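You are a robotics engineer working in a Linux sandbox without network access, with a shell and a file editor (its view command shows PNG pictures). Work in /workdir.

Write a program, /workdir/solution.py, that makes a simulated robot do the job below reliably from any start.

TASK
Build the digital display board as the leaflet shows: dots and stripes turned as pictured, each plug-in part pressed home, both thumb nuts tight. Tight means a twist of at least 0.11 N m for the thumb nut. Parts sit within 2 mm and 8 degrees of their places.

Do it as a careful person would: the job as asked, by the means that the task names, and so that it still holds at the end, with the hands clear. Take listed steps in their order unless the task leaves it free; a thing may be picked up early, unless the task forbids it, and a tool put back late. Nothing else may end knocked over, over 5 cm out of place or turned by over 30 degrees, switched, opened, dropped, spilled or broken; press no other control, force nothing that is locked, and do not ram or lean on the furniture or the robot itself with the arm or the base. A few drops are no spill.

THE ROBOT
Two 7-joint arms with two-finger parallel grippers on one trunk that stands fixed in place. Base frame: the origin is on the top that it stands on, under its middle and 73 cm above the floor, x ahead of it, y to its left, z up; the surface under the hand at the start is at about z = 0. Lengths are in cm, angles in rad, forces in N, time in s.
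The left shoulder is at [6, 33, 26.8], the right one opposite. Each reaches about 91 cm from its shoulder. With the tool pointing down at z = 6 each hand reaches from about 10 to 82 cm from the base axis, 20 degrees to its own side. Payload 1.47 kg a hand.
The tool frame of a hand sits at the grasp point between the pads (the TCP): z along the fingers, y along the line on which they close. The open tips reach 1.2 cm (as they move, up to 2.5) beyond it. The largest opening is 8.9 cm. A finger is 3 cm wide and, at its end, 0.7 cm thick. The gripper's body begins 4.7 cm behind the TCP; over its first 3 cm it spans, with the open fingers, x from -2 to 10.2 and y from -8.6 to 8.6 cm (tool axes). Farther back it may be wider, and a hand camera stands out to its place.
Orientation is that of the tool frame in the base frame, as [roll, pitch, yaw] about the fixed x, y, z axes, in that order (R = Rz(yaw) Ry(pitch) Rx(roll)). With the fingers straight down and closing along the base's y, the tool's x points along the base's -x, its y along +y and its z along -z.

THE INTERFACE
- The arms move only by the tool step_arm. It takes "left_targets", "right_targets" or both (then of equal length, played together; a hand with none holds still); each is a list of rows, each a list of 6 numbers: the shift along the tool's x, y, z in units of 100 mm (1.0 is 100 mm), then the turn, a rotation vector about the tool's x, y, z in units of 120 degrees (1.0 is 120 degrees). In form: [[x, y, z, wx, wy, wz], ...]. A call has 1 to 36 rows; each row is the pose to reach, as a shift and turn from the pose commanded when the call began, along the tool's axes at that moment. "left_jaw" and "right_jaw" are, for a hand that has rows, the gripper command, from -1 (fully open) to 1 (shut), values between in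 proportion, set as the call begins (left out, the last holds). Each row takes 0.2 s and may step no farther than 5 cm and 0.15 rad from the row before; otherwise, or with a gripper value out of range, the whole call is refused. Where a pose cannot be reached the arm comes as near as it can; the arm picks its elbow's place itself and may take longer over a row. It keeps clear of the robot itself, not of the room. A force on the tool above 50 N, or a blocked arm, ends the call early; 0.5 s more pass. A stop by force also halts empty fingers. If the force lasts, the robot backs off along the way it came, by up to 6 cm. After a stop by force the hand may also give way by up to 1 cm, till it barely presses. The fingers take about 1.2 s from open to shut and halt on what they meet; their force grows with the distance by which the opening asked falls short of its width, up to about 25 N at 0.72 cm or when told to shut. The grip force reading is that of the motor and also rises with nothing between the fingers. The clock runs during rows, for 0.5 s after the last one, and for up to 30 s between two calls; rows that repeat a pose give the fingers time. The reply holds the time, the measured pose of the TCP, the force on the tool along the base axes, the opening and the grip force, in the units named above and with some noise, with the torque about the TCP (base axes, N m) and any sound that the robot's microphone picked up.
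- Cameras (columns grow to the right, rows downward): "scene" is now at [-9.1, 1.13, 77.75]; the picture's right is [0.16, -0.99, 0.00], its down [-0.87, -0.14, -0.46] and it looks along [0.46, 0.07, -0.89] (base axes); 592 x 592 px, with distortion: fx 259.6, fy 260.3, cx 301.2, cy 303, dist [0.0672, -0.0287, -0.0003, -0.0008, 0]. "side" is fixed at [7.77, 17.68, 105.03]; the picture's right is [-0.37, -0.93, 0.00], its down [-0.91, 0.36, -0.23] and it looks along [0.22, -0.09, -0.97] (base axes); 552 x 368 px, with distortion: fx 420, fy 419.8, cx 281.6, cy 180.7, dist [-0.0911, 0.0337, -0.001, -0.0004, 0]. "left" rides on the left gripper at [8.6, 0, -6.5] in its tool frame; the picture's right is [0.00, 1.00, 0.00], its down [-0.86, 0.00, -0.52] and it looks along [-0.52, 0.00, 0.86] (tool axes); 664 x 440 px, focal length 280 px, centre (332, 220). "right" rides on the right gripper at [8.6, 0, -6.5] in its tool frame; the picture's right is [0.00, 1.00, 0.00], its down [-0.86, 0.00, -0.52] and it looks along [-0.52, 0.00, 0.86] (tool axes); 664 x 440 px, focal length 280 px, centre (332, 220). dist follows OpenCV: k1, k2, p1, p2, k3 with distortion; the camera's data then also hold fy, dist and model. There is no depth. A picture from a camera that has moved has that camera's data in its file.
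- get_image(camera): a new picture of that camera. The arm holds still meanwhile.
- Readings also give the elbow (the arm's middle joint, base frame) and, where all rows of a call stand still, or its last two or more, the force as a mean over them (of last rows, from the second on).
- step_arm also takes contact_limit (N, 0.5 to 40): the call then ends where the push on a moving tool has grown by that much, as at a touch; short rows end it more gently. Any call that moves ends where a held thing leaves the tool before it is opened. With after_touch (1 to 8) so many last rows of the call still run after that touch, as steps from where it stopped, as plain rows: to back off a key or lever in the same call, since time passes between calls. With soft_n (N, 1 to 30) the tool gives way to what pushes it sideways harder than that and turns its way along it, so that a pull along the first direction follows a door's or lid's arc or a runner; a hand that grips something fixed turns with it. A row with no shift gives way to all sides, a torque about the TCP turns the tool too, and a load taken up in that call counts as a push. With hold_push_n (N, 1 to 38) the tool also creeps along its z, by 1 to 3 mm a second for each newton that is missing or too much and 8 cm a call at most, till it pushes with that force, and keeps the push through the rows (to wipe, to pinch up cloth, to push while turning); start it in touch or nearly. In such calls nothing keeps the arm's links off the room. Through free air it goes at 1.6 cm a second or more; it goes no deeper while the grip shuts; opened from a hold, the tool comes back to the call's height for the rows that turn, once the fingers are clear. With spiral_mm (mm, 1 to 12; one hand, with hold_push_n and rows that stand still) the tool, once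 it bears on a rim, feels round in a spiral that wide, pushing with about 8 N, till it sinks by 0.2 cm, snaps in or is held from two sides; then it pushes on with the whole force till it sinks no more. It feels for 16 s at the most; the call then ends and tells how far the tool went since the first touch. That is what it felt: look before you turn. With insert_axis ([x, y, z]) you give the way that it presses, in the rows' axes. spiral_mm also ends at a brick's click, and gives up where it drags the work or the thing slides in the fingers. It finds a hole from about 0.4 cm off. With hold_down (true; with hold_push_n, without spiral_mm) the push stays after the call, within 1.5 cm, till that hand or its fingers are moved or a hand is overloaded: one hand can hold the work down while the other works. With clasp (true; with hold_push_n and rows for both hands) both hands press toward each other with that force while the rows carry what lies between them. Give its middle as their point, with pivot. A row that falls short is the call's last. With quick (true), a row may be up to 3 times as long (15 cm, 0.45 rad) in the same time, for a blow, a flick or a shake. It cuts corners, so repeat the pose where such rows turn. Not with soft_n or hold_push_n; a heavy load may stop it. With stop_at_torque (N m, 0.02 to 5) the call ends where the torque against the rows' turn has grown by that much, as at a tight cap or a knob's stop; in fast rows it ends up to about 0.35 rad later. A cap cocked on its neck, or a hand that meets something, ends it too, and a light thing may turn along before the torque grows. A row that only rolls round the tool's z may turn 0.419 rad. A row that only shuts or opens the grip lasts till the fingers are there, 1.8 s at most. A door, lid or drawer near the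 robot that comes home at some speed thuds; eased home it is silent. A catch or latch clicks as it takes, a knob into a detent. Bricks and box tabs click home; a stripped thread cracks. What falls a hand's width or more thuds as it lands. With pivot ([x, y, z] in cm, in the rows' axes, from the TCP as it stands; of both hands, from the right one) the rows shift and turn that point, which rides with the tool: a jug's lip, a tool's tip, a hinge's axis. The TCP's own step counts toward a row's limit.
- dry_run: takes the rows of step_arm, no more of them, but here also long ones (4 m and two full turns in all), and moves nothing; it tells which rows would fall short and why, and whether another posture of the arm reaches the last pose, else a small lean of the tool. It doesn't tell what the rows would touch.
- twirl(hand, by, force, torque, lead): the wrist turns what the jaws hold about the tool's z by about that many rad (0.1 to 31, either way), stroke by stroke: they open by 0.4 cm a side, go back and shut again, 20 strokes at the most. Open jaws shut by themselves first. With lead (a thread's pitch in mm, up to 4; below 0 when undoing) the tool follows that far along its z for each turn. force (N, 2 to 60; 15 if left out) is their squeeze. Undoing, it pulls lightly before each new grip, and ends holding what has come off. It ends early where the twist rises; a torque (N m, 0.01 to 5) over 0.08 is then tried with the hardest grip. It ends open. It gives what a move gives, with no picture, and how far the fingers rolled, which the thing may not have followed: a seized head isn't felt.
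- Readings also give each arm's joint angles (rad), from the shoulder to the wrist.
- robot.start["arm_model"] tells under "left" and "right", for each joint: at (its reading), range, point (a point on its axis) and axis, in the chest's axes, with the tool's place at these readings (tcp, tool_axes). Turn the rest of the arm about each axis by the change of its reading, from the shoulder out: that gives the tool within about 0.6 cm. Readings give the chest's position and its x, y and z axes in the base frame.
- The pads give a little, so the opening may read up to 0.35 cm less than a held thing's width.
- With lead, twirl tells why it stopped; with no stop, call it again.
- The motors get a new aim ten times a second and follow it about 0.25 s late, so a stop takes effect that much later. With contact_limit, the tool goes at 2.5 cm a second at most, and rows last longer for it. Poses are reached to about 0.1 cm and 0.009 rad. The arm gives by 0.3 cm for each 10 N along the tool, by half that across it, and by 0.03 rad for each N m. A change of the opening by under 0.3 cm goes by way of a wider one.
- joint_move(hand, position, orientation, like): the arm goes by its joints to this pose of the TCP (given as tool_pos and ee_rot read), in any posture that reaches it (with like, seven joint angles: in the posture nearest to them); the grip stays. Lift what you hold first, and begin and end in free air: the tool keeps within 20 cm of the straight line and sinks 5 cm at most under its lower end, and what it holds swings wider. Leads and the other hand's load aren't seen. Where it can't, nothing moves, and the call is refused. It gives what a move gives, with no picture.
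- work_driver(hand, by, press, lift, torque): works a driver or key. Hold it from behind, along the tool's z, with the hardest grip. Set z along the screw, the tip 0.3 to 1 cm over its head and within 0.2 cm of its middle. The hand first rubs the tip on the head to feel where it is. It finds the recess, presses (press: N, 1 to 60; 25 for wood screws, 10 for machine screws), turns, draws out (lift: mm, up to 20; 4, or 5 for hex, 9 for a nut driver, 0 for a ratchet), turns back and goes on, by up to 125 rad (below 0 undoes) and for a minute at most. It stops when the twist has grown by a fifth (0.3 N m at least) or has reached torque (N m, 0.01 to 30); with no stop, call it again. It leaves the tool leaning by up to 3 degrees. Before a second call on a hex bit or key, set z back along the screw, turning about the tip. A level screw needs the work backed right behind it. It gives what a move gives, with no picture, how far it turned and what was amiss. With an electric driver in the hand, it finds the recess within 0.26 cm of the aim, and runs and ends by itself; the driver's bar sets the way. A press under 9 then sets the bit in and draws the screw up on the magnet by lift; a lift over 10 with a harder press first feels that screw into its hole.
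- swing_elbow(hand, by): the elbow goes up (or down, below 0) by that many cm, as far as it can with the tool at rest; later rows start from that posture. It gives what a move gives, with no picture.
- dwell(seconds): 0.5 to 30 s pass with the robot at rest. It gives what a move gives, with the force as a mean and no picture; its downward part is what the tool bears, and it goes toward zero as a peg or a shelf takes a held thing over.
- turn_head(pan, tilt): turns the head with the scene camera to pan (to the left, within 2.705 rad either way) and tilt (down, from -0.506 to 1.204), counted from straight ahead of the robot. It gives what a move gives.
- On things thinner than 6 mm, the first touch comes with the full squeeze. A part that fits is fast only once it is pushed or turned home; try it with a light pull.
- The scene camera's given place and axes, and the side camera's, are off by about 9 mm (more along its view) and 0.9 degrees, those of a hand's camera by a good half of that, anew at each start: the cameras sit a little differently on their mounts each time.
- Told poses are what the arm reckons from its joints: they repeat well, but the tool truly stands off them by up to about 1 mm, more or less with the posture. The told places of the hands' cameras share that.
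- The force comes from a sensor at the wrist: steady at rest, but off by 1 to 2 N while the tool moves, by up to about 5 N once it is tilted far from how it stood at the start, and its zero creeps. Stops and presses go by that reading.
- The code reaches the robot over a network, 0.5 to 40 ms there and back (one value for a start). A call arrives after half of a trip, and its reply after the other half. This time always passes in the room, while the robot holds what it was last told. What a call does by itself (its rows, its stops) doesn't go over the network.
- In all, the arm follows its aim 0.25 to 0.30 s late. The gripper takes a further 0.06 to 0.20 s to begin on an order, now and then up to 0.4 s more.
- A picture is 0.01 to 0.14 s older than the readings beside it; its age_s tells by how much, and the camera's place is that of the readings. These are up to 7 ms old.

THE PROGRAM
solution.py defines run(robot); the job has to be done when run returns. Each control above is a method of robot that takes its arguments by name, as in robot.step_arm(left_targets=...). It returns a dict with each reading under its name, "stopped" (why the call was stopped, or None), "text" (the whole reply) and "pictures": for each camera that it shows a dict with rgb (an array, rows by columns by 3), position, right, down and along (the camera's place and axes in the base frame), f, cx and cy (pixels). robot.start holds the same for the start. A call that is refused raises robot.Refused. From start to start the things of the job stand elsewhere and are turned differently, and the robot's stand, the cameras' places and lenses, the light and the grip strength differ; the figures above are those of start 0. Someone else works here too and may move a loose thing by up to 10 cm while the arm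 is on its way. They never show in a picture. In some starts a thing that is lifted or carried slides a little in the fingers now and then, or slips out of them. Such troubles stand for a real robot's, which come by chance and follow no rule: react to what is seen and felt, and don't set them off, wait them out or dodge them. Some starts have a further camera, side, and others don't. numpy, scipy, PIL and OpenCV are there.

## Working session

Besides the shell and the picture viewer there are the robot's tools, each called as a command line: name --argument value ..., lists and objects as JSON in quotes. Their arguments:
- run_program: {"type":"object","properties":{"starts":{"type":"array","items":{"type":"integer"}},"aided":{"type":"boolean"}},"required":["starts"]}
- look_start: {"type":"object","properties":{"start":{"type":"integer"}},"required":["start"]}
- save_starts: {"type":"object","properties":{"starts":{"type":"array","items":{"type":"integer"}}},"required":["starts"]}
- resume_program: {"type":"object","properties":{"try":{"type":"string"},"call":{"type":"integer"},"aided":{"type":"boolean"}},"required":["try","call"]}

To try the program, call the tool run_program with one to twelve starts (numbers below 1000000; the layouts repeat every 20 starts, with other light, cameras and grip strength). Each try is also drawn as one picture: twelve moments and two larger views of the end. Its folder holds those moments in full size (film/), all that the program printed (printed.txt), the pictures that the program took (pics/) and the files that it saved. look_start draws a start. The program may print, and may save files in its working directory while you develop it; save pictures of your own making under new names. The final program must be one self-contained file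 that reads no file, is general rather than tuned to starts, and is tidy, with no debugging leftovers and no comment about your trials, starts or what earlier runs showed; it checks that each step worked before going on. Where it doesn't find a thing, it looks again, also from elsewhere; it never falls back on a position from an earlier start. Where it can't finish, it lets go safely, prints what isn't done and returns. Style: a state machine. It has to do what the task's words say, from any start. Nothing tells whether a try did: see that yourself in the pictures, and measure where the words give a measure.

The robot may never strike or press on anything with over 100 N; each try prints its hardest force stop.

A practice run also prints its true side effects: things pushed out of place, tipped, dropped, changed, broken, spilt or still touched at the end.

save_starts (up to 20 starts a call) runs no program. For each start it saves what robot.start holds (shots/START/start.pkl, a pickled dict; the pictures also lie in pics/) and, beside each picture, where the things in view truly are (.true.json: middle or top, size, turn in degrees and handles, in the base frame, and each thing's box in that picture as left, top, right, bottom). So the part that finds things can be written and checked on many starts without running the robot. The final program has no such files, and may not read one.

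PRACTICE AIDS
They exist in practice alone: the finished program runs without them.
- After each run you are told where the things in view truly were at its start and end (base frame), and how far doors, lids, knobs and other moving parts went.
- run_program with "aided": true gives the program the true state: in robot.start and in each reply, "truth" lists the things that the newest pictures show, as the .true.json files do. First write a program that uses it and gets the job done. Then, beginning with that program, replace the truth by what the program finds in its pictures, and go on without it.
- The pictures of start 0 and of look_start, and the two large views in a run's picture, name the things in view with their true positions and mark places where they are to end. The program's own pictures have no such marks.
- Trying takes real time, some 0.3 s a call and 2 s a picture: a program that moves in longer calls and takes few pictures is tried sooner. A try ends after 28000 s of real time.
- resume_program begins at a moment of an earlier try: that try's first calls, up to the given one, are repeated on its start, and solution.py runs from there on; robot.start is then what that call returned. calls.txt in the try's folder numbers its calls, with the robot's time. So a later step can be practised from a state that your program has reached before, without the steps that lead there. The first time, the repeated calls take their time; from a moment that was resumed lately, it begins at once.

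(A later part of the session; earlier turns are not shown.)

```bash
cd /workdir; cat src/l_job.py
```

```text
# ----------------------------------------------------------------------------
# The job, as a state machine
# ----------------------------------------------------------------------------

MOST_SETBACKS, MOST_MOVES = 16, 12
NUT_TORQUE, THREAD_PITCH = 0.16, 0.07


class State(Enum):
    FIND_BOARD = auto()
    CALIBRATE = auto()
    SURVEY = auto()
    CHOOSE = auto()
    SEARCH = auto()
    INSPECT = auto()
    PLAN = auto()
    PICK = auto()
    SHOW = auto()
    SET_DOWN = auto()
    SEAT = auto()
    VERIFY = auto()
    PRESS = auto()
    TIGHTEN = auto()
    FINAL_CHECK = auto()
    RECOVER = auto()
    FINISH = auto()
    DONE = auto()


class Job:
    """Each state is the method of its name, which does one step, checks it and gives the next state."""

    def __init__(self, robot):
        self.rig = Rig(robot)
        self.arms = list(self.rig.arms.values())
        self.table = None
        self.board_views = {}
        self.seat = self.part = self.move = None
        self.views, self.hints = [], []
        self.setbacks = self.moves = 0
        self.snapped = self.pressed = False
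        self.tight = set()

    def run(self, state=State.FIND_BOARD):
        while state is not State.DONE:
            state = self.step(state)

    def step(self, state):
        try:
            return getattr(self, f"on_{state.name.lower()}")()
        except (Trouble, self.rig.robot.Refused) as trouble:
            print(f"{self.seat.label if self.seat else 'setting up'}: {trouble}")
            self.setbacks += 1
            if isinstance(trouble, Slipped):
                self.hints.append(trouble.place)
            if state is State.FINISH:
                return State.DONE
            return State.RECOVER if self.setbacks < MOST_SETBACKS else State.FINISH

    # -- helpers

    def park(self, arm):
        y = min(39, self.table.board[1, 3] + 38) if arm.name == "left" else -42
        arm.park([pose([x, y, 26], downward(side)) for x in (26, 30) for side in (-30, 0, 30)])

    def use(self, arm):
        """Only one arm at a time is out over the table."""
        if arm.other.out:
            self.park(arm.other)
        self.rig.busy = arm
        return arm

    def look_at(self, point, arm=None, side=None, **how):
        """Views of a point by the given arm, or else by the handier one."""
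        def distance(candidate):
            return np.linalg.norm(point - candidate.chain.shoulder) - 12 * (candidate is self.rig.busy)

        arm = arm or min(self.arms, key=distance)
        try:
            return look_at(self.use(arm), point, side, **how)
        except NoWay:
            return look_at(self.use(arm.other), point, side, **how)

    def update_room(self):
        board = self.table.board[:3, 3]
        anywhere = [pose([board[0] + 14, y, 0]) for y in (-42, 0, 42)]
        self.rig.room = room_shape(board, [self.table.fixtures[LEAFLET]] if LEAFLET in self.table.fixtures else anywhere)
        self.rig.relief = self.table.relief()

    def place_of(self, seat):
        return self.table.board @ seat.place

    def stands_in_seat(self, part):
        shift, turn = misfit(part, self.place_of(self.seat))
        return part.kind is self.seat.kind and np.hypot(*shift[:2]) < 0.3 and shift[2] < self.seat.entry and turn < 20

    def check_board(self, views):
        if self.table.adjust_fixture(BOARD, views) < 0.3 and not self.table.follow_fixture(BOARD, views):
            self.hints.append(None)
            raise Trouble("the board is not where it was")

    # -- getting to know the table

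    def on_find_board(self):
        board = rough_board(self.rig.robot.start["pictures"].values())
        for pan, tilt in ((0, 1.0), (0.6, 1.0), (-0.6, 1.0), (0, 0.6)):
            if board is None:
                self.rig.call("turn_head", pan=pan, tilt=tilt)
                board = rough_board([self.rig.robot.get_image(camera="scene")["pictures"]["scene"]])
        if board is None:
            raise Trouble("the board is not in sight")
        self.table = Table(board)
        self.update_room()
        self.rig.busy = self.rig.arms["right"]
        return State.CALIBRATE

    def on_calibrate(self):
        """Learn how a hand's camera sits, from four sides over the board."""
        arm = self.use(next(arm for arm in self.arms if arm not in self.board_views))
        place = self.table.board[:3, 3] + 10.5 * Z
        postures = arm.best_postures([pose(place, downward(0))])[0]
        if not len(postures):
            raise NoWay(f"the {arm.name} arm does not reach the board")
        sense = np.sign(arm.chain.frames(postures[:1])[0, 6, 2, :3] @ arm.chain.axes[6])
        sides = sorted(np.arange(0, 360, 90) + 35 * self.setbacks, key=lambda side: wrap(np.degrees(postures[0, 6]) + sense * side))
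        views = []
        for side in sides:
            with suppress(NoWay):
                arm.travel(pose(place, downward(side)), width=FULL_OPENING * (side != sides[-1]))
                arm.stay(2)
                views.append(arm.look())
        if len(views) < 3:
            raise NoWay(f"the {arm.name} hand can't turn over the board")
        for view in views:
            view.develop()
            view.expect([])
        board = self.table.board if self.board_views else seek(views, BOARD, range(-120, -59, 5))[0]
        board, share = calibrate(arm.camera, views, board)
        note("calibrated", round(share, 2), board[:2, 3].round(2), round(heading(board[:3, 0]), 2), np.median(arm.camera.casts, axis=0).round(2))
        if share < 0.45:
            arm.camera.error = np.eye(4)
            raise Trouble(f"the {arm.name} camera does not make out the board")
        self.table.fixtures[BOARD] = board
        self.board_views[arm] = views + self.sweep(arm)
        return State.SURVEY if len(self.board_views) == 2 else State.CALIBRATE

    def sweep(self, arm):
        """Views of the arm's half of the table."""
        x, y = self.table.board[:2, 3] + RANDOM.uniform(-3, 3, 2) * (self.seat is not None)
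        views = []
        for ahead, aside in ((11, 7), (11, 22), (11, 37), (-11, 37), (-11, 22), (-11, 7)):
            point = [max(17, x + ahead), y + (aside if arm.name == "left" else -aside), 0]
            with suppress(NoWay):
                arm.travel_to_any([[looking(point, 22, side, 25, 6)] for side in (-120, -90, -60, 60, 90, 120)], width=0)
                views.append(arm.look())
        return views

    def on_survey(self):
        """Map the whole table anew."""
        views = []
        for arm in sorted(self.arms, key=lambda arm: arm is not self.rig.busy):
            views += self.board_views[arm] or self.sweep(self.use(arm))
            self.board_views[arm] = []
        self.table.map(views)
        self.update_room()
        return State.CHOOSE

    # -- finding the next part

    def on_choose(self):
        seat = next((seat for seat in SEATS if seat not in self.table.seated or (seat.kind.name == "nut" and seat not in self.tight)), None)
        if seat is not self.seat:
            self.seat, self.setbacks, self.moves, self.pressed = seat, 0, 0, False
        if seat is None:
            return State.FINAL_CHECK
        if self.setbacks >= MOST_SETBACKS:
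            return State.FINISH
        if seat in self.table.seated:
            return State.TIGHTEN
        parts = [part for part in self.table.loose if part.kind is seat.kind]
        parts = [part for part in parts if part.belief > SURE] or parts
        if not parts or self.hints:
            return State.SEARCH
        self.update_room()
        moves = [Planner(self.rig, self.table, part).to_seat(seat, self.arms) for part in parts]
        self.part, self.move = min(zip(parts, moves), key=lambda pair: pair[1].cost if pair[1] else MOST_COST + 1 / pair[0].belief)
        return State.INSPECT

    def on_search(self):
        """Look where something went missing, then closer at doubtful parts, then everywhere."""
        if self.hints:
            point = self.hints.pop()
            if point is None:
                return State.SURVEY
            views = self.look_at(point * [1, 1, 0], close=False)
            self.table.remap(views, point, 14)
            return State.CHOOSE
        doubtful = self.table.doubtful()
        if doubtful:
            self.part, self.move = doubtful[0], None
            return State.INSPECT
        self.hints.append(None)
        self.setbacks += 2
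        raise Trouble(f"no {self.seat.kind.name} is in sight")

    def on_inspect(self):
        """Look closely at the part and at what lies next to it."""
        table, point = self.table, self.part.middle
        side = heading((self.move.start @ self.move.hold)[:3, 0]) if self.move else None
        on_edge = not self.part.kind.round and self.part.kind.spins == 1 and abs(self.part.pose[2, 2]) < 0.7
        self.views = self.look_at(point, self.move and self.move.arm, heading(self.part.pose[:3, 2]) if on_edge else side, slanted=on_edge)
        for shape, _ in around(table.fixtures.items(), point, 2):
            if shape is not LEAFLET:
                table.adjust_fixture(shape, self.views)
        neighbours = [part for part in table.loose if part is not self.part and np.linalg.norm(part.middle - point) < 4.5]
        self.part = table.review(self.views, self.part, afresh=True)
        if not self.part:
            self.hints.append(point)
            self.setbacks += 0.5
            return State.CHOOSE
        for part in neighbours:
            table.review(self.views, part)
        table.find_parts(self.views, plan_round(point, 5, 5))
        return State.PLAN if self.part.kind is self.seat.kind else State.CHOOSE

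    def on_plan(self):
        """Find a way to the seat; failing that, make room."""
        self.update_room()
        self.moves += 1
        if self.moves > MOST_MOVES:
            return State.FINISH
        if self.stands_in_seat(self.part) and not self.pressed:
            self.table.loose.remove(self.part)
            return State.PRESS
        self.move = Planner(self.rig, self.table, self.part).next_move(self.seat, self.arms, FAIR_COST + 3 * (self.moves - 1))
        if self.move:
            return State.PICK
        points = np.array([self.part.middle, self.place_of(self.seat)[:3, 3]])
        gaps = {part: part.kind.shape.distance(apply(inv(part.pose), points)).min() for part in self.table.loose if part is not self.part}
        for part in sorted(gaps, key=gaps.get):
            self.move = gaps[part] < 4 and Planner(self.rig, self.table, part).aside(self.arms)
            if self.move:
                self.part = part
                return State.PICK
        raise Trouble("there is no way to take hold of the part")

    # -- moving it

    def on_pick(self):
        move, kind, arm = self.move, self.part.kind, self.use(self.move.arm)
        grasp = move.start @ move.hold
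        arm.approach(shifted(grasp, HOVER * way_out(grasp)), [grasp], move.width + 2 * move.gap)
        arm.stay(3)
        view, unloaded = arm.look(), arm.force[2]
        start = self.table.track(self.part, move.start, view, [other for other in self.views if other.camera is view.camera])
        if start is None:
            self.setbacks += 1
            return State.INSPECT if self.setbacks < MOST_SETBACKS else State.FINISH
        grasp, move.start = start @ move.hold, start
        arm.glide(shifted(grasp, 1.5 * way_out(grasp)), grasp, step=0.3, rest=1, contact_limit=4)
        if np.linalg.norm(arm.pose[:3, 3] - grasp[:3, 3]) > 0.3:
            raise Trouble("the fingers met something on their way down")
        arm.stay(2, width=0)
        if not arm.holds(move.width):
            raise Trouble(f"the fingers shut to {arm.opening:.1f} cm instead of {move.width:.1f}")
        move.hold = move.hold @ pose((inv(grasp) @ arm.pose)[:3, 3] * [1, 0, 1])
        arm.held, arm.held_width = (kind, inv(move.hold)), move.width
        on_board = BOARD.distance(apply(inv(self.table.board), self.part.middle)) < 2 and self.part.middle[2] > PCB_TOP
        if on_board and not lift_off(arm, 0.5, unloaded):
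            let_go(arm)
            self.pressed = False
            raise Trouble("the part is fast in the board")
        self.table.loose.remove(self.part)
        arm.glide(shifted(arm.aim, 1.0 * Z), shifted(arm.aim, 2.5 * Z), step=0.5)
        return State.SET_DOWN if not move.seats else State.SHOW if kind.round and kind.pins else State.SEAT

    def on_show(self):
        """A round part may sit turned in the fingers: let the other hand's camera see how its pins stand."""
        move, arm, kind = self.move, self.move.arm, self.part.kind
        views = show_foot(arm, move.hold, kind.spins == 1)
        self.use(arm)
        turn = turn_in_hand(views, kind, arm.pose @ inv(move.hold), arm)
        if turn is None:
            raise Trouble("the pins don't show where they should be")
        move.start, move.hold = move.start @ pose(R=rot(Z, turn)), pose(R=rot(Z, -turn)) @ move.hold
        arm.held = kind, inv(move.hold)
        onward = Planner(self.rig, self.table, self.part).carry_on(move, self.seat)
        if not onward:
            raise Trouble("the pins point the wrong way for this grip")
        self.move = onward
        return State.SEAT

    def on_set_down(self):
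        move, arm, kind = self.move, self.move.arm, self.part.kind
        T, back = move.goal @ move.hold, move.goal is move.start
        arm.approach(shifted(T, (1.2 if back else 0.5) * Z), [T])
        drop = 0 if back else apply(move.goal, kind.shape.corners)[:, 2].min()
        sink(arm, arm.aim, arm.aim[2, 3] - T[2, 3] + 0.1 * (drop < 0.1), 2)
        self.table.loose.append(replace(self.part, pose=shifted(move.goal, -drop * Z), leaning=back and self.part.leaning, inspected=False))
        let_go(arm, move.gap if back else WIDE_GAP)
        return State.CHOOSE

    def on_seat(self):
        """Lower the part into its seat, feel for the seat if it stands on the rim, and push it home."""
        move, arm, seat = self.move, self.move.arm, self.seat
        tool = inv(self.table.board) @ move.goal @ move.hold
        lift = max(0.0, (apply(inv(self.table.board) @ move.goal, seat.kind.middle) - apply(seat.place, seat.kind.middle))[2])
        above = seat.entry - lift + 0.3
        arm.approach(shifted(self.table.board @ tool, (above + 0.3) * Z), [self.table.board @ tool])
        self.check_board([arm.look()])
        home = self.table.board @ tool
        arm.glide(shifted(home, above * Z), step=0.3, rest=4)
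        snaps, unloaded = self.rig.snaps, arm.force[2]

        def short():
            return arm.pose[2, 3] - home[2, 3]

        def entered():
            return self.rig.snaps > snaps or (short() < np.clip(above - 0.62, 0.2, 0.6) and np.hypot(*(arm.pose - home)[:2, 3]) < 0.5)

        force = min(seat.push, FIRST_PUSH)
        sink(arm, arm.aim, above + (0 if lift > 0.1 else 0.15 + GIVE * force), force)
        note("push", round(short(), 2), self.rig.snaps > snaps)
        if not entered():
            feel_for_hole(arm, seat.push)
            note("spiral", round(short(), 2), (arm.pose - home)[:2, 3].round(2), self.rig.snaps > snaps)
        elif seat.snaps and self.rig.snaps == snaps:
            sink(arm, arm.aim, arm.aim[2, 3] - home[2, 3] + 0.25 + GIVE * seat.push, seat.push)
            note("push on", round(short(), 2), self.rig.snaps > snaps)
        if not entered() and lift_off(arm, 0.6, unloaded):
            raise Trouble("the part does not go in")
        self.snapped, self.pressed = self.rig.snaps > snaps, False
        let_go(arm)
        return State.VERIFY

    def on_verify(self):
        """See that the part is in its seat. Where neither a snap nor the picture tells that it is home, it is pressed."""
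        seat, table, arm, place = self.seat, self.table, self.rig.busy, self.place_of(self.seat)
        middle = apply(place, seat.kind.middle)
        views = [arm.look()]
        self.check_board(views)
        shown = self.snapped or table.shows(views, seat.kind, self.place_of(seat))
        if not shown:
            views, known = self.look_at(middle, arm), list(table.loose)
            self.check_board(views)
            shown = table.shows(views, seat.kind, self.place_of(seat))
        if not shown:
            table.find_parts(views, plan_round(middle, 7, 7))
            found = [part for part in table.loose if part not in known and part.kind is seat.kind]
            if any(not self.stands_in_seat(part) for part in found):
                raise Trouble("the part lies beside its seat")
            table.loose = [part for part in table.loose if part not in found]
        if not shown or (seat.snaps and not self.snapped):
            return State.PRESS
        table.seated[seat] = seat.place
        return State.CHOOSE

    def on_press(self):
        """Push the part home with the shut fingertips, which also tell how high it stands."""
        seat, place, relief = self.seat, self.place_of(self.seat), self.table.relief()
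        top = np.r_[apply(place, seat.kind.middle)[:2], apply(place, seat.kind.shape.corners)[:, 2].max() + fingertip(0)]
        tools = [pose(top, downward(side)) for side in range(0, 360, 30)]
        options = [(crowding(T[:3, :3], [top], 0, 0, relief, self.rig.room)[0] + arm.reach_cost(T) + 3 * (arm is not self.rig.busy), arm, T)
                   for arm in self.arms for T in tools]
        cost, arm, T = min(options, key=lambda option: option[0])
        self.pressed = True
        self.hints.append(top)
        if not np.isfinite(cost):
            raise NoWay("there is no room to press the part")
        above, force = seat.entry + 0.4, seat.push + 4
        self.use(arm).approach(shifted(T, above * Z), [T], 0)
        sink(arm, arm.aim, above + 0.15 + GIVE * force, force)
        proud = arm.pose[2, 3] - T[2, 3]
        note("press", round(proud, 2))
        arm.glide(shifted(arm.aim, 2.5 * Z), rest=1)
        if abs(proud) > 0.2:
            raise Trouble("the part does not go home" if proud > 0 else "the part is not in its seat")
        self.hints.pop()
        self.table.seated[seat] = seat.place
        return State.CHOOSE

    def on_tighten(self):
        """Turn a nut down until the twist at the wrist rises to the torque asked for."""
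        seat, table, kind = self.seat, self.table, self.seat.kind
        width, foot = kind.size[0], table.seated[seat][2, 3]

        def tool(R):
            return pose(self.place_of(seat)[:3, 3] * [1, 1, 0] + (foot + 0.17 + fingertip(width)) * Z, R)

        options = [(arm.reach_cost(tool(downward(side))) + (arm is not self.rig.busy), arm, side) for arm in self.arms for side in range(0, 360, 45)]
        _, arm, side = min(options, key=lambda option: option[0])
        self.use(arm).approach(shifted(tool(downward(side)), HOVER * Z), [tool(downward(side))], width + 1.0)
        self.check_board([arm.look()])
        for _ in range(5):
            T = tool(downward(heading(arm.pose[:3, 0])))
            arm.glide(T, step=0.3, rest=1, contact_limit=5)
            if np.linalg.norm(arm.pose[:3, 3] - T[:3, 3]) > 0.3:
                raise Trouble("the fingers met something beside the nut")
            reply = self.rig.call("twirl", hand=arm.name, by=31, lead=10 * THREAD_PITCH, torque=NUT_TORQUE)
            arm.aim = arm.pose
            rolled = re.search(r"fingers rolled: (-?[\d.]+)", reply["text"])
            foot = max(TIGHT_NUT, foot - (abs(float(rolled[1])) if rolled else 0) * THREAD_PITCH / (2 * np.pi))
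            table.seated[seat] = shifted(seat.place, (foot - seat.place[2, 3]) * Z)
            if reply["stopped"]:
                break
        arm.glide(shifted(arm.aim, 3 * Z), step=0.7, rest=1)
        views = [arm.look()]
        self.check_board(views)
        down = shifted(seat.place, (TIGHT_NUT - seat.place[2, 3]) * Z)
        del table.seated[seat]
        seen = table.shows(views, kind, table.board @ down)
        table.seated[seat] = down if seen else shifted(seat.place, (foot - seat.place[2, 3]) * Z)
        if "torque" not in (reply["stopped"] or "") or not seen:
            raise Trouble(f"the nut is not tight yet ({reply['stopped']})")
        self.tight.add(seat)
        return State.CHOOSE

    def on_final_check(self):
        return State.FINISH

    # -- when something goes wrong, and at the end

    def on_recover(self):
        """Put down what is held and get clear, then take stock."""
        arm = self.rig.busy
        if arm and arm.other.out and arm.other.parked is not None:
            self.park(arm.other)
        if arm and arm.held and arm.holds(arm.held_width):
            onward = Planner(self.rig, self.table, self.part).carry_on(self.move, None)
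            if onward:
                self.move = onward
                return State.SET_DOWN
            self.hints.append(arm.pose[:3, 3])
            sink(arm, arm.aim, arm.headroom(arm.pose) + TALLEST, 2)
        if arm:
            arm.aim = arm.pose
            if arm.held or arm.headroom(arm.pose) < -0.2:
                let_go(arm, rise=1.5)
            arm.rise()
        return State.FIND_BOARD if not self.table else State.CALIBRATE if len(self.board_views) < 2 else State.CHOOSE

    def on_finish(self):
        left = [seat.label for seat in SEATS if not self.table or seat not in self.table.seated or (seat.kind.name == "nut" and seat not in self.tight)]
        print("Not done: " + ", ".join(left) if left else "The board is built.")
        arm = self.rig.busy
        if arm and self.on_recover() is State.SET_DOWN:
            self.on_set_down()
        if arm:
            self.park(arm)
        return State.DONE


def note(*words):
    pass


def run(robot):
    cv2.setNumThreads(1)
    Job(robot).run()
```

```bash
cd /workdir; cat src/i_parts.py
```

```text
# ----------------------------------------------------------------------------
# Finding the parts
# ----------------------------------------------------------------------------

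SMALL_KINDS = [kind for kind in KINDS.values() if kind.name != "pane"]
PART_PAINTS = {PAINTS.index(paint) for kind in SMALL_KINDS for solid in kind.body.solids for paint in solid.paints}
PART_COSTS = COSTS[[look_of(paint, upward) for paint in PART_PAINTS for upward in (0, 1)]].min(0)
BELIEVABLE, SURE = 0.7, 1.2


@dataclass(eq=False)
class Part:
    """A part as the pictures show it: `score` tells of its colours, `match` of those per pixel, `share` of its edges."""

    kind: Kind
    pose: np.ndarray
    leaning: bool = False
    score: float = 0.0
    match: float = 0.0
    share: float = 0.0
    inspected: bool = False

    middle = property(lambda self: apply(self.pose, self.kind.middle))
    thing = property(lambda self: (self.kind.shape, self.pose))
    belief = property(lambda self: self.match * self.share * (2 if self.kind.name == "cell" and self.share > 0.4 else 1))
    merit = property(lambda self: self.score * (0.5 + self.share) * (0.9 if self.leaning else 1.05 if self.pose[2, 2] > 0.99 else 1))

    def overlaps(self, other):
        points = apply(inv(other.pose) @ self.pose, self.kind.body.skin(0.3)[0])
        return np.mean(other.kind.body.distance(points) < -0.05) > 0.1 or np.linalg.norm(self.middle - other.middle) < 0.4


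def misfit(part, place):
    """How far a part's middle is from where it would be at a place, and by how many degrees it is turned from it."""
    kind = part.kind
    turn = min(np.linalg.norm(rotvec((inv(place @ T) @ part.pose)[:3, :3])) for T in kind.same)
    if kind.name == "buzzer" or kind.spins > 2:
        turn = min(turn, np.radians(min(angle_between((place @ T)[:3, 2], part.pose[:3, 2]) for T in kind.same)))
    return part.middle - apply(place, kind.middle), np.degrees(turn)


class Relief:
    """The height of the things on the table, on a fine grid."""

    STEP, UNIT, CORNER, SIZE = 0.1, 0.025, np.array([-8.0, -68.0]), np.array([800, 1300])

    def __init__(self, things, under=None):
        self.heights = np.zeros(self.SIZE, np.uint8) if under is None else under.heights.copy()
        self.widened = {0: self.heights}
        for shape, T in things:
            for solid in shape.solids:
                if not solid.flat:
                    self._add(apply(T, solid.corners), solid.normals @ T[:3, :3].T, solid.offsets, T[:3, 3])

    def _add(self, corners, normals, offsets, origin):
        cells = (corners[:, :2] - self.CORNER) / self.STEP
        low, high = np.maximum(np.floor(cells.min(0)), 0).astype(int), np.minimum(np.ceil(cells.max(0)) + 1, self.SIZE).astype(int)
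        if (high <= low).any():
            return
        mask = np.zeros(high - low, np.uint8)
        cv2.fillConvexPoly(mask, cv2.convexHull(np.round((cells - low)[:, ::-1] * 8).astype(np.int32)), 1, shift=3)
        places = (np.argwhere(mask) + low) * self.STEP + self.CORNER
        up = normals[:, 2] > 0.2
        tops = (((offsets + normals @ origin)[up] - places @ normals[up, :2].T) / normals[up, 2]).min(1)
        window = self.heights[low[0]:high[0], low[1]:high[1]]
        window[mask > 0] = np.maximum(window[mask > 0], np.round(np.minimum(tops, corners[:, 2].max()) / self.UNIT).clip(0, 255))

    def cells(self, points):
        i, j = (np.clip((points[..., k] - self.CORNER[k]) / self.STEP + 0.5, 0, self.SIZE[k] - 1).astype(np.int32) for k in (0, 1))
        return i * np.int32(self.SIZE[1]) + j

    def over(self, cells, margin):
        """The greatest height within the margin round each cell; the least for a margin below 0."""
        n = round(margin / self.STEP)
        if n not in self.widened:
            brush = cv2.getStructuringElement(cv2.MORPH_ELLIPSE if abs(n) < 7 else cv2.MORPH_RECT, (2 * abs(n) + 1,) * 2)
            self.widened[n] = (cv2.dilate if n > 0 else cv2.erode)(self.heights, brush)
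        return self.widened[n].ravel()[cells] * np.float32(self.UNIT)

    def at(self, points, margin=0.0):
        return self.over(self.cells(points), margin)

    def under_balls(self, centres, radii):
        """How far each of the spheres (... x k x 3) is above the things."""
        cells = self.cells(centres)
        return np.stack([centres[..., k, 2] - np.maximum(self.over(cells[..., k], np.ceil(1.2 * r) / 2) + r, self.over(cells[..., k], np.ceil(r)) + 0.7 * r)
                         for k, r in enumerate(radii)], -1)


def best_views(views, point, radius, count):
    """The views that show the most of what lies round the point."""
    ring = point + np.c_[circle(0, 0, radius, 8), np.zeros(8)]
    worth = np.array([view.sees(ring).mean() ** 2 / np.sum((view.eye[:3, 3] - point) ** 2) for view in views])
    return [views[i] for i in np.argsort(-worth)[:count] if worth[i] >= 0.15 * worth.max()]


def around(things, point, radius):
    return [(shape, T) for shape, T in things if shape.distance(apply(inv(T), point)) < radius]


def lying_poses(kind, rest, point):
    """Poses of a part in one of its rests, round about a point of the surface that bears it."""
    upright = abs(rest[2, 2]) > 0.99
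    turns = [0] if kind.round and upright else np.arange(0, 360 if not upright or kind.spins == 1 else 180, 20 if kind.body.radius < 1.6 else 15)
    steps = np.linspace(-0.5, 0.5, 3 if kind.body.radius < 1.3 else 5) * kind.body.radius
    poses = np.repeat([pose(point, rot(Z, turn)) @ rest for turn in turns], len(steps) ** 2, 0)
    poses[:, :2, 3] += np.tile([(x, y) for x in steps for y in steps], (len(turns), 1))
    return poses


def lookalikes(kind, T, leaning):
    """The poses in which the part's body fills the same room as at T; unless it leans, only those that rest as T does."""
    turns = range(0, 360 // kind.spins, 15 if kind.round else 180)
    spins = pose(), pose(R=rot(Z, 180))
    flips = [np.eye(3), rot(np.cross(T[2, :3], Z) + 1e-6 * X, 180) @ rot(Z, 180) if kind.round else rot(X, 180)][:2 - kind.flips]
    poses = np.array([T @ kind.turned(flip @ rot(Z, turn)) for turn in turns for flip in flips])
    if leaning:
        return poses
    rolls = kind.round and abs(T[2, 2]) < 0.1
    return poses[[rolls or any(other[2, :3] @ (T @ spin)[2, :3] > 0.98 for spin in spins) for other in poses]]


def play_of(kind, T, leaning, shift, turn):
    """How a part may move from T: a round one that lies on its side may also roll."""
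    if leaning:
        return free(shift, turn)
    rolls = kind.round and kind.pins and abs(T[2, 2]) < 0.1
    return np.vstack([level(shift, turn), np.r_[0, 0, 0, turn * T[:3, 2]]])[:3 + bool(rolls)]


def weighed(views, kind, T, leaning, share):
    (score,), (area,) = likeness(views, kind.shape, T, min(0.07 * max(1, kind.body.radius / 3), 0.2), shaded=True)
    return Part(kind, T, leaning, score, score / (area + 1), share)


def fitted(views, kind, T, leaning, others):
    """The part that fits the pictures best near the pose T, either resting as in T or leaning on something."""
    play = play_of(kind, T, leaning, 0.2, 0.25 / max(kind.body.radius, 2))
    step = 0.2 * max(1, kind.body.radius / 4)
    T = climb(lambda poses: likeness(views, kind.body, poses, step)[0], T, apply(T, kind.middle), play, 7 if leaning else 4, 64 if leaning else 40)
    T = snug(views, kind.body, T, play / 2, (3, 2.5), others)[0]
    poses = lookalikes(kind, T, leaning)
    parts = []
    for T in poses[np.argsort(-likeness(views, kind.shape, poses, step / 2.5, shaded=True)[0])[:1 if kind.round else 2]]:
        T, share = snug(views, kind.body, T, play_of(kind, T, leaning, 0.1, 0.1), (2, 1.5), others)
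        parts.append(weighed(views, kind, T, leaning, share))
    return max(parts, key=lambda part: part.merit)


def recognise(views, kinds, point, relief, others):
    """The parts that may explain the pictures round a point, the best first."""
    floors = {round(float(relief.at(point, margin)), 1) for margin in (-0.8, 0, 0.8)}
    starts = []
    for kind in kinds:
        for rest in kind.rests:
            for floor in floors:
                poses = lying_poses(kind, rest, np.r_[point[:2], floor])
                scores = likeness(views[:3], kind.body, poses, 0.3 if kind.body.radius < 1.5 else 0.42)[0]
                starts.append((scores.max(), kind, poses[scores.argmax()]))
    starts = sorted(starts, key=lambda start: -start[0])[:5]
    starts = [(kind, T) for score, kind, T in starts if score > 0.6 * starts[0][0]]
    parts = [fitted(views, kind, T, False, others) for kind, T in starts]
    if any(shape.distance(apply(inv(T), point)) < 2 for shape, T in others):
        parts += [fitted(views, kind, T, True, others) for kind, T in starts[:2]]
    return sorted(parts, key=lambda part: -part.merit)


def plan_round(centre, length, width):
    return centre * [1, 1, 0] + np.stack(np.meshgrid(np.arange(-length, length, 0.25), np.arange(-width, width, 0.25), [0.0], indexing="ij"), -1)[:, :, 0]


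class Table:
    """What is known of the things on the table."""

    def __init__(self, board):
        self.fixtures = {BOARD: board}
        self.loose, self.seated = [], {}

    board = property(lambda self: self.fixtures[BOARD])
    parts = property(lambda self: self.loose + [Part(seat.kind, self.board @ place) for seat, place in self.seated.items()])

    def things(self, without=()):
        parts = sorted((part for part in self.parts if part not in without), key=lambda part: part.middle[2])
        return list(self.fixtures.items()) + [part.thing for part in parts]

    def relief(self, without=()):
        return Relief([thing for thing in self.things(without) if thing[0] is not LEAFLET])

    def find_fixtures(self, views):
        for shape, model, headings in ((LEAFLET, LEAFLET, range(-40, 41, 4)), (FOAM, FOAM, range(0, 360, 5)), (RACK, FULL_RACK, range(0, 360, 5))):
            self.fixtures.pop(shape, None)
            for view in views:
                view.expect(self.things())
            T, share = seek(views, model, headings)
            if share > 0.25:
                self.fixtures[shape] = T
        self.fixtures = dict(sorted(self.fixtures.items(), key=lambda item: item[0] is not LEAFLET))

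    def adjust_fixture(self, shape, views):
        """Fit a fixture to new pictures, since each arm and posture has its own small error."""
        T = self.fixtures[shape]
        others = [part.thing for part in self.parts if shape.distance(apply(inv(T), part.middle)) < 2]
        T, share = snug(views, shape, lined_up(views, shape, T, 0.45, others), level(0.08, 0.005), (2, 1.5), others)
        if share > 0.3:
            self.fixtures[shape] = T
        return share

    def follow_fixture(self, shape, views):
        """Find a fixture that has been moved."""
        T = self.fixtures.pop(shape)
        for view in views:
            view.expect(list(self.fixtures.items()))
        found, share = seek(views, shape)
        self.fixtures[shape] = found if share > 0.4 else T
        note("follow", share)
        return share > 0.4

    def map(self, views):
        """Find all the things anew."""
        self.loose = []
        if self.adjust_fixture(BOARD, best_views(views, self.board[:3, 3], 6, 4)) < 0.3:
            self.follow_fixture(BOARD, views)
        self.find_fixtures(views)
        self.find_at_home(views)
        for least in (1.2, 0.5):
            if self.missing():
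                self.find_parts(views, plan_round(self.board[:3, 3], 30, 48), least)

    def remap(self, views, point, radius):
        """Find anew the parts round a point."""
        for least in (1.2, 0.5):
            if self.missing():
                self.find_parts(views, plan_round(point, radius, radius), least)

    def doubtful(self):
        """The parts not yet seen from close by that may be taken for what they are not."""
        def spare(kind):
            return self.count(kind) > sum(seat.kind is kind for seat in SEATS)

        return sorted((part for part in self.loose if not part.inspected and (part.belief < SURE or spare(part.kind))), key=lambda part: part.belief)

    def unseated(self):
        """The small kinds of which parts may still lie about."""
        return [kind for kind in SMALL_KINDS if any(seat.kind is kind and seat not in self.seated for seat in SEATS)]

    def count(self, kind):
        return sum(part.kind is kind and part.belief > SURE for part in self.loose) + sum(seat.kind is kind for seat in self.seated)

    def missing(self):
        return [kind for kind in SMALL_KINDS if self.count(kind) < sum(seat.kind is kind for seat in SEATS)]

    def _admit(self, part):
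        if part.belief < BELIEVABLE or any(part.overlaps(other) for other in self.parts):
            return False
        self.loose.append(part)
        return True

    def _expect(self, views):
        for view in views:
            view.expect(list(self.fixtures.items()))
            for part in self.parts:
                view.overlook(part.kind.shape.solids, part.pose)

    def find_at_home(self, views):
        """Look for parts where the rack keeps them."""
        for name, home in HOMES.items():
            kind = KINDS[name]
            if RACK in self.fixtures and not any(part.kind is kind for part in self.parts):
                T = self.fixtures[RACK] @ home
                near = best_views(views, T[:3, 3], kind.body.radius / 2, 4)
                self._expect(near)
                self._admit(fitted(near, kind, T, name != "pane", [(RACK, self.fixtures[RACK])]))

    def find_parts(self, views, places, least=1.2):
        """Add the parts that the views show at the places (n x m x 3), wherever the known things leave pixels unexplained."""
        self._expect(views)
        ground = Relief([thing for thing in self.fixtures.items() if thing[0] is not LEAFLET])
        points = places + (ground.at(places)[..., None] + 0.65) * Z
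        lookups = []
        for view in views:
            at = view.offsets(view.project(points))
            weight = ~view.blocked.ravel()[at] * (20 / np.linalg.norm(points - view.eye[:3, 3], axis=2)) ** 4
            lookups.append((view, at, weight.astype(np.float32)))
        untried = (STAND.distance(points) > 0.6) & (points[..., 0] > 1)
        seen = sum(weight for *_, weight in lookups) + 0.1
        for _ in range(4 + places.size // 4000):
            odd = sum(weight * np.clip(view.ground.ravel()[at] - PART_COSTS[view.bins.ravel()[at]], -2, 4) for view, at, weight in lookups)
            odd = cv2.GaussianBlur(odd / seen, (0, 0), 1.3) * untried
            if odd.max() < least:
                break
            point = points.reshape(-1, 3)[odd.argmax()]
            untried &= np.linalg.norm(points - point, axis=2) > 0.8
            kinds = [kind for kind in self.unseated() if kind.name != "cell" or kind in self.missing()]
            found = recognise(best_views(views, point, 1.0, 4), kinds, point, ground, around(self.things(), point, 4))
            if found and self._admit(found[0]):
                for view in views:
                    view.overlook(found[0].kind.shape.solids, found[0].pose)

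    def review(self, views, part, afresh=False):
        """Fit a known part to new pictures; `afresh` also weighs its other rests. Gives None and forgets it if it's gone."""
        self.loose.remove(part)
        self._expect(views)
        others = around(self.things(), part.middle, 2 + part.kind.body.radius)
        found = [fitted(views, part.kind, part.pose, part.leaning, others)]
        if part.kind in SMALL_KINDS and (afresh or found[0].belief < SURE):
            ground = Relief([thing for thing in self.fixtures.items() if thing[0] is not LEAFLET])
            found += recognise(views, [part.kind] if found[0].belief > 1.5 else self.unseated(), part.middle, ground, others)
        best = max(found, key=lambda part: part.merit)
        best.inspected = afresh
        if best.kind.name == "buzzer" and min(best.pose[2, 2], part.pose[2, 2]) > 0.97:  # its pins are hidden
            best.pose = best.pose @ pose(R=rot(Z, heading(part.pose[:3, 0]) - heading(best.pose[:3, 0])))
        note("review", part.kind.name, "->", best.kind.name, best.middle.round(2), f"up {best.pose[2, 2]:.2f} yaw {heading(best.pose[:3, 0]):.0f} m {best.match:.1f} s {best.share:.2f} l {best.leaning:d}",
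             "moved", (best.middle - part.middle).round(2))
        return best if self._admit(best) else None

    def _sighting(self, views, kind, T, play, others):
        T, share = snug(views, kind.body, T, play, (4, 3, 2, 1.5), others)
        return weighed(views, kind, T, False, share)

    def track(self, part, T, view, earlier):
        """Where a part is that was last seen at T, from a new view and earlier ones; None if it has moved."""
        self.loose.remove(part)
        self._expect([view])
        others = around(self.things(), part.middle, 2 + part.kind.body.radius)
        self.loose.append(part)
        seen = self._sighting([view], part.kind, T, level(0.12, 0.02), others)
        note("track", (seen.pose - T)[:3, 3].round(2), f"m {seen.match:.1f} s {seen.share:.2f}")
        if seen.match < 0.3 or seen.share < 0.3:
            return None
        if earlier:
            return snug([view, *earlier], part.kind.body, seen.pose, np.vstack([level(0.05, 0.02), 0.03 * np.eye(6)[2]]), (2, 1.5), others)[0]
        return seen.pose

    def shows(self, views, kind, T):
        """Whether the views show a part of that kind at the pose T."""
        self._expect(views)
        seen = self._sighting(views, kind, T, level(0.06, 0.02), around(self.things(), T[:3, 3], 2 + kind.body.radius))
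        note("shows", (seen.pose - T)[:3, 3].round(2), f"m {seen.match:.1f} s {seen.share:.2f}")
        return seen.match > -0.3 and seen.share > 0.45 and np.linalg.norm((seen.pose - T)[:3, 3]) < 0.18
```

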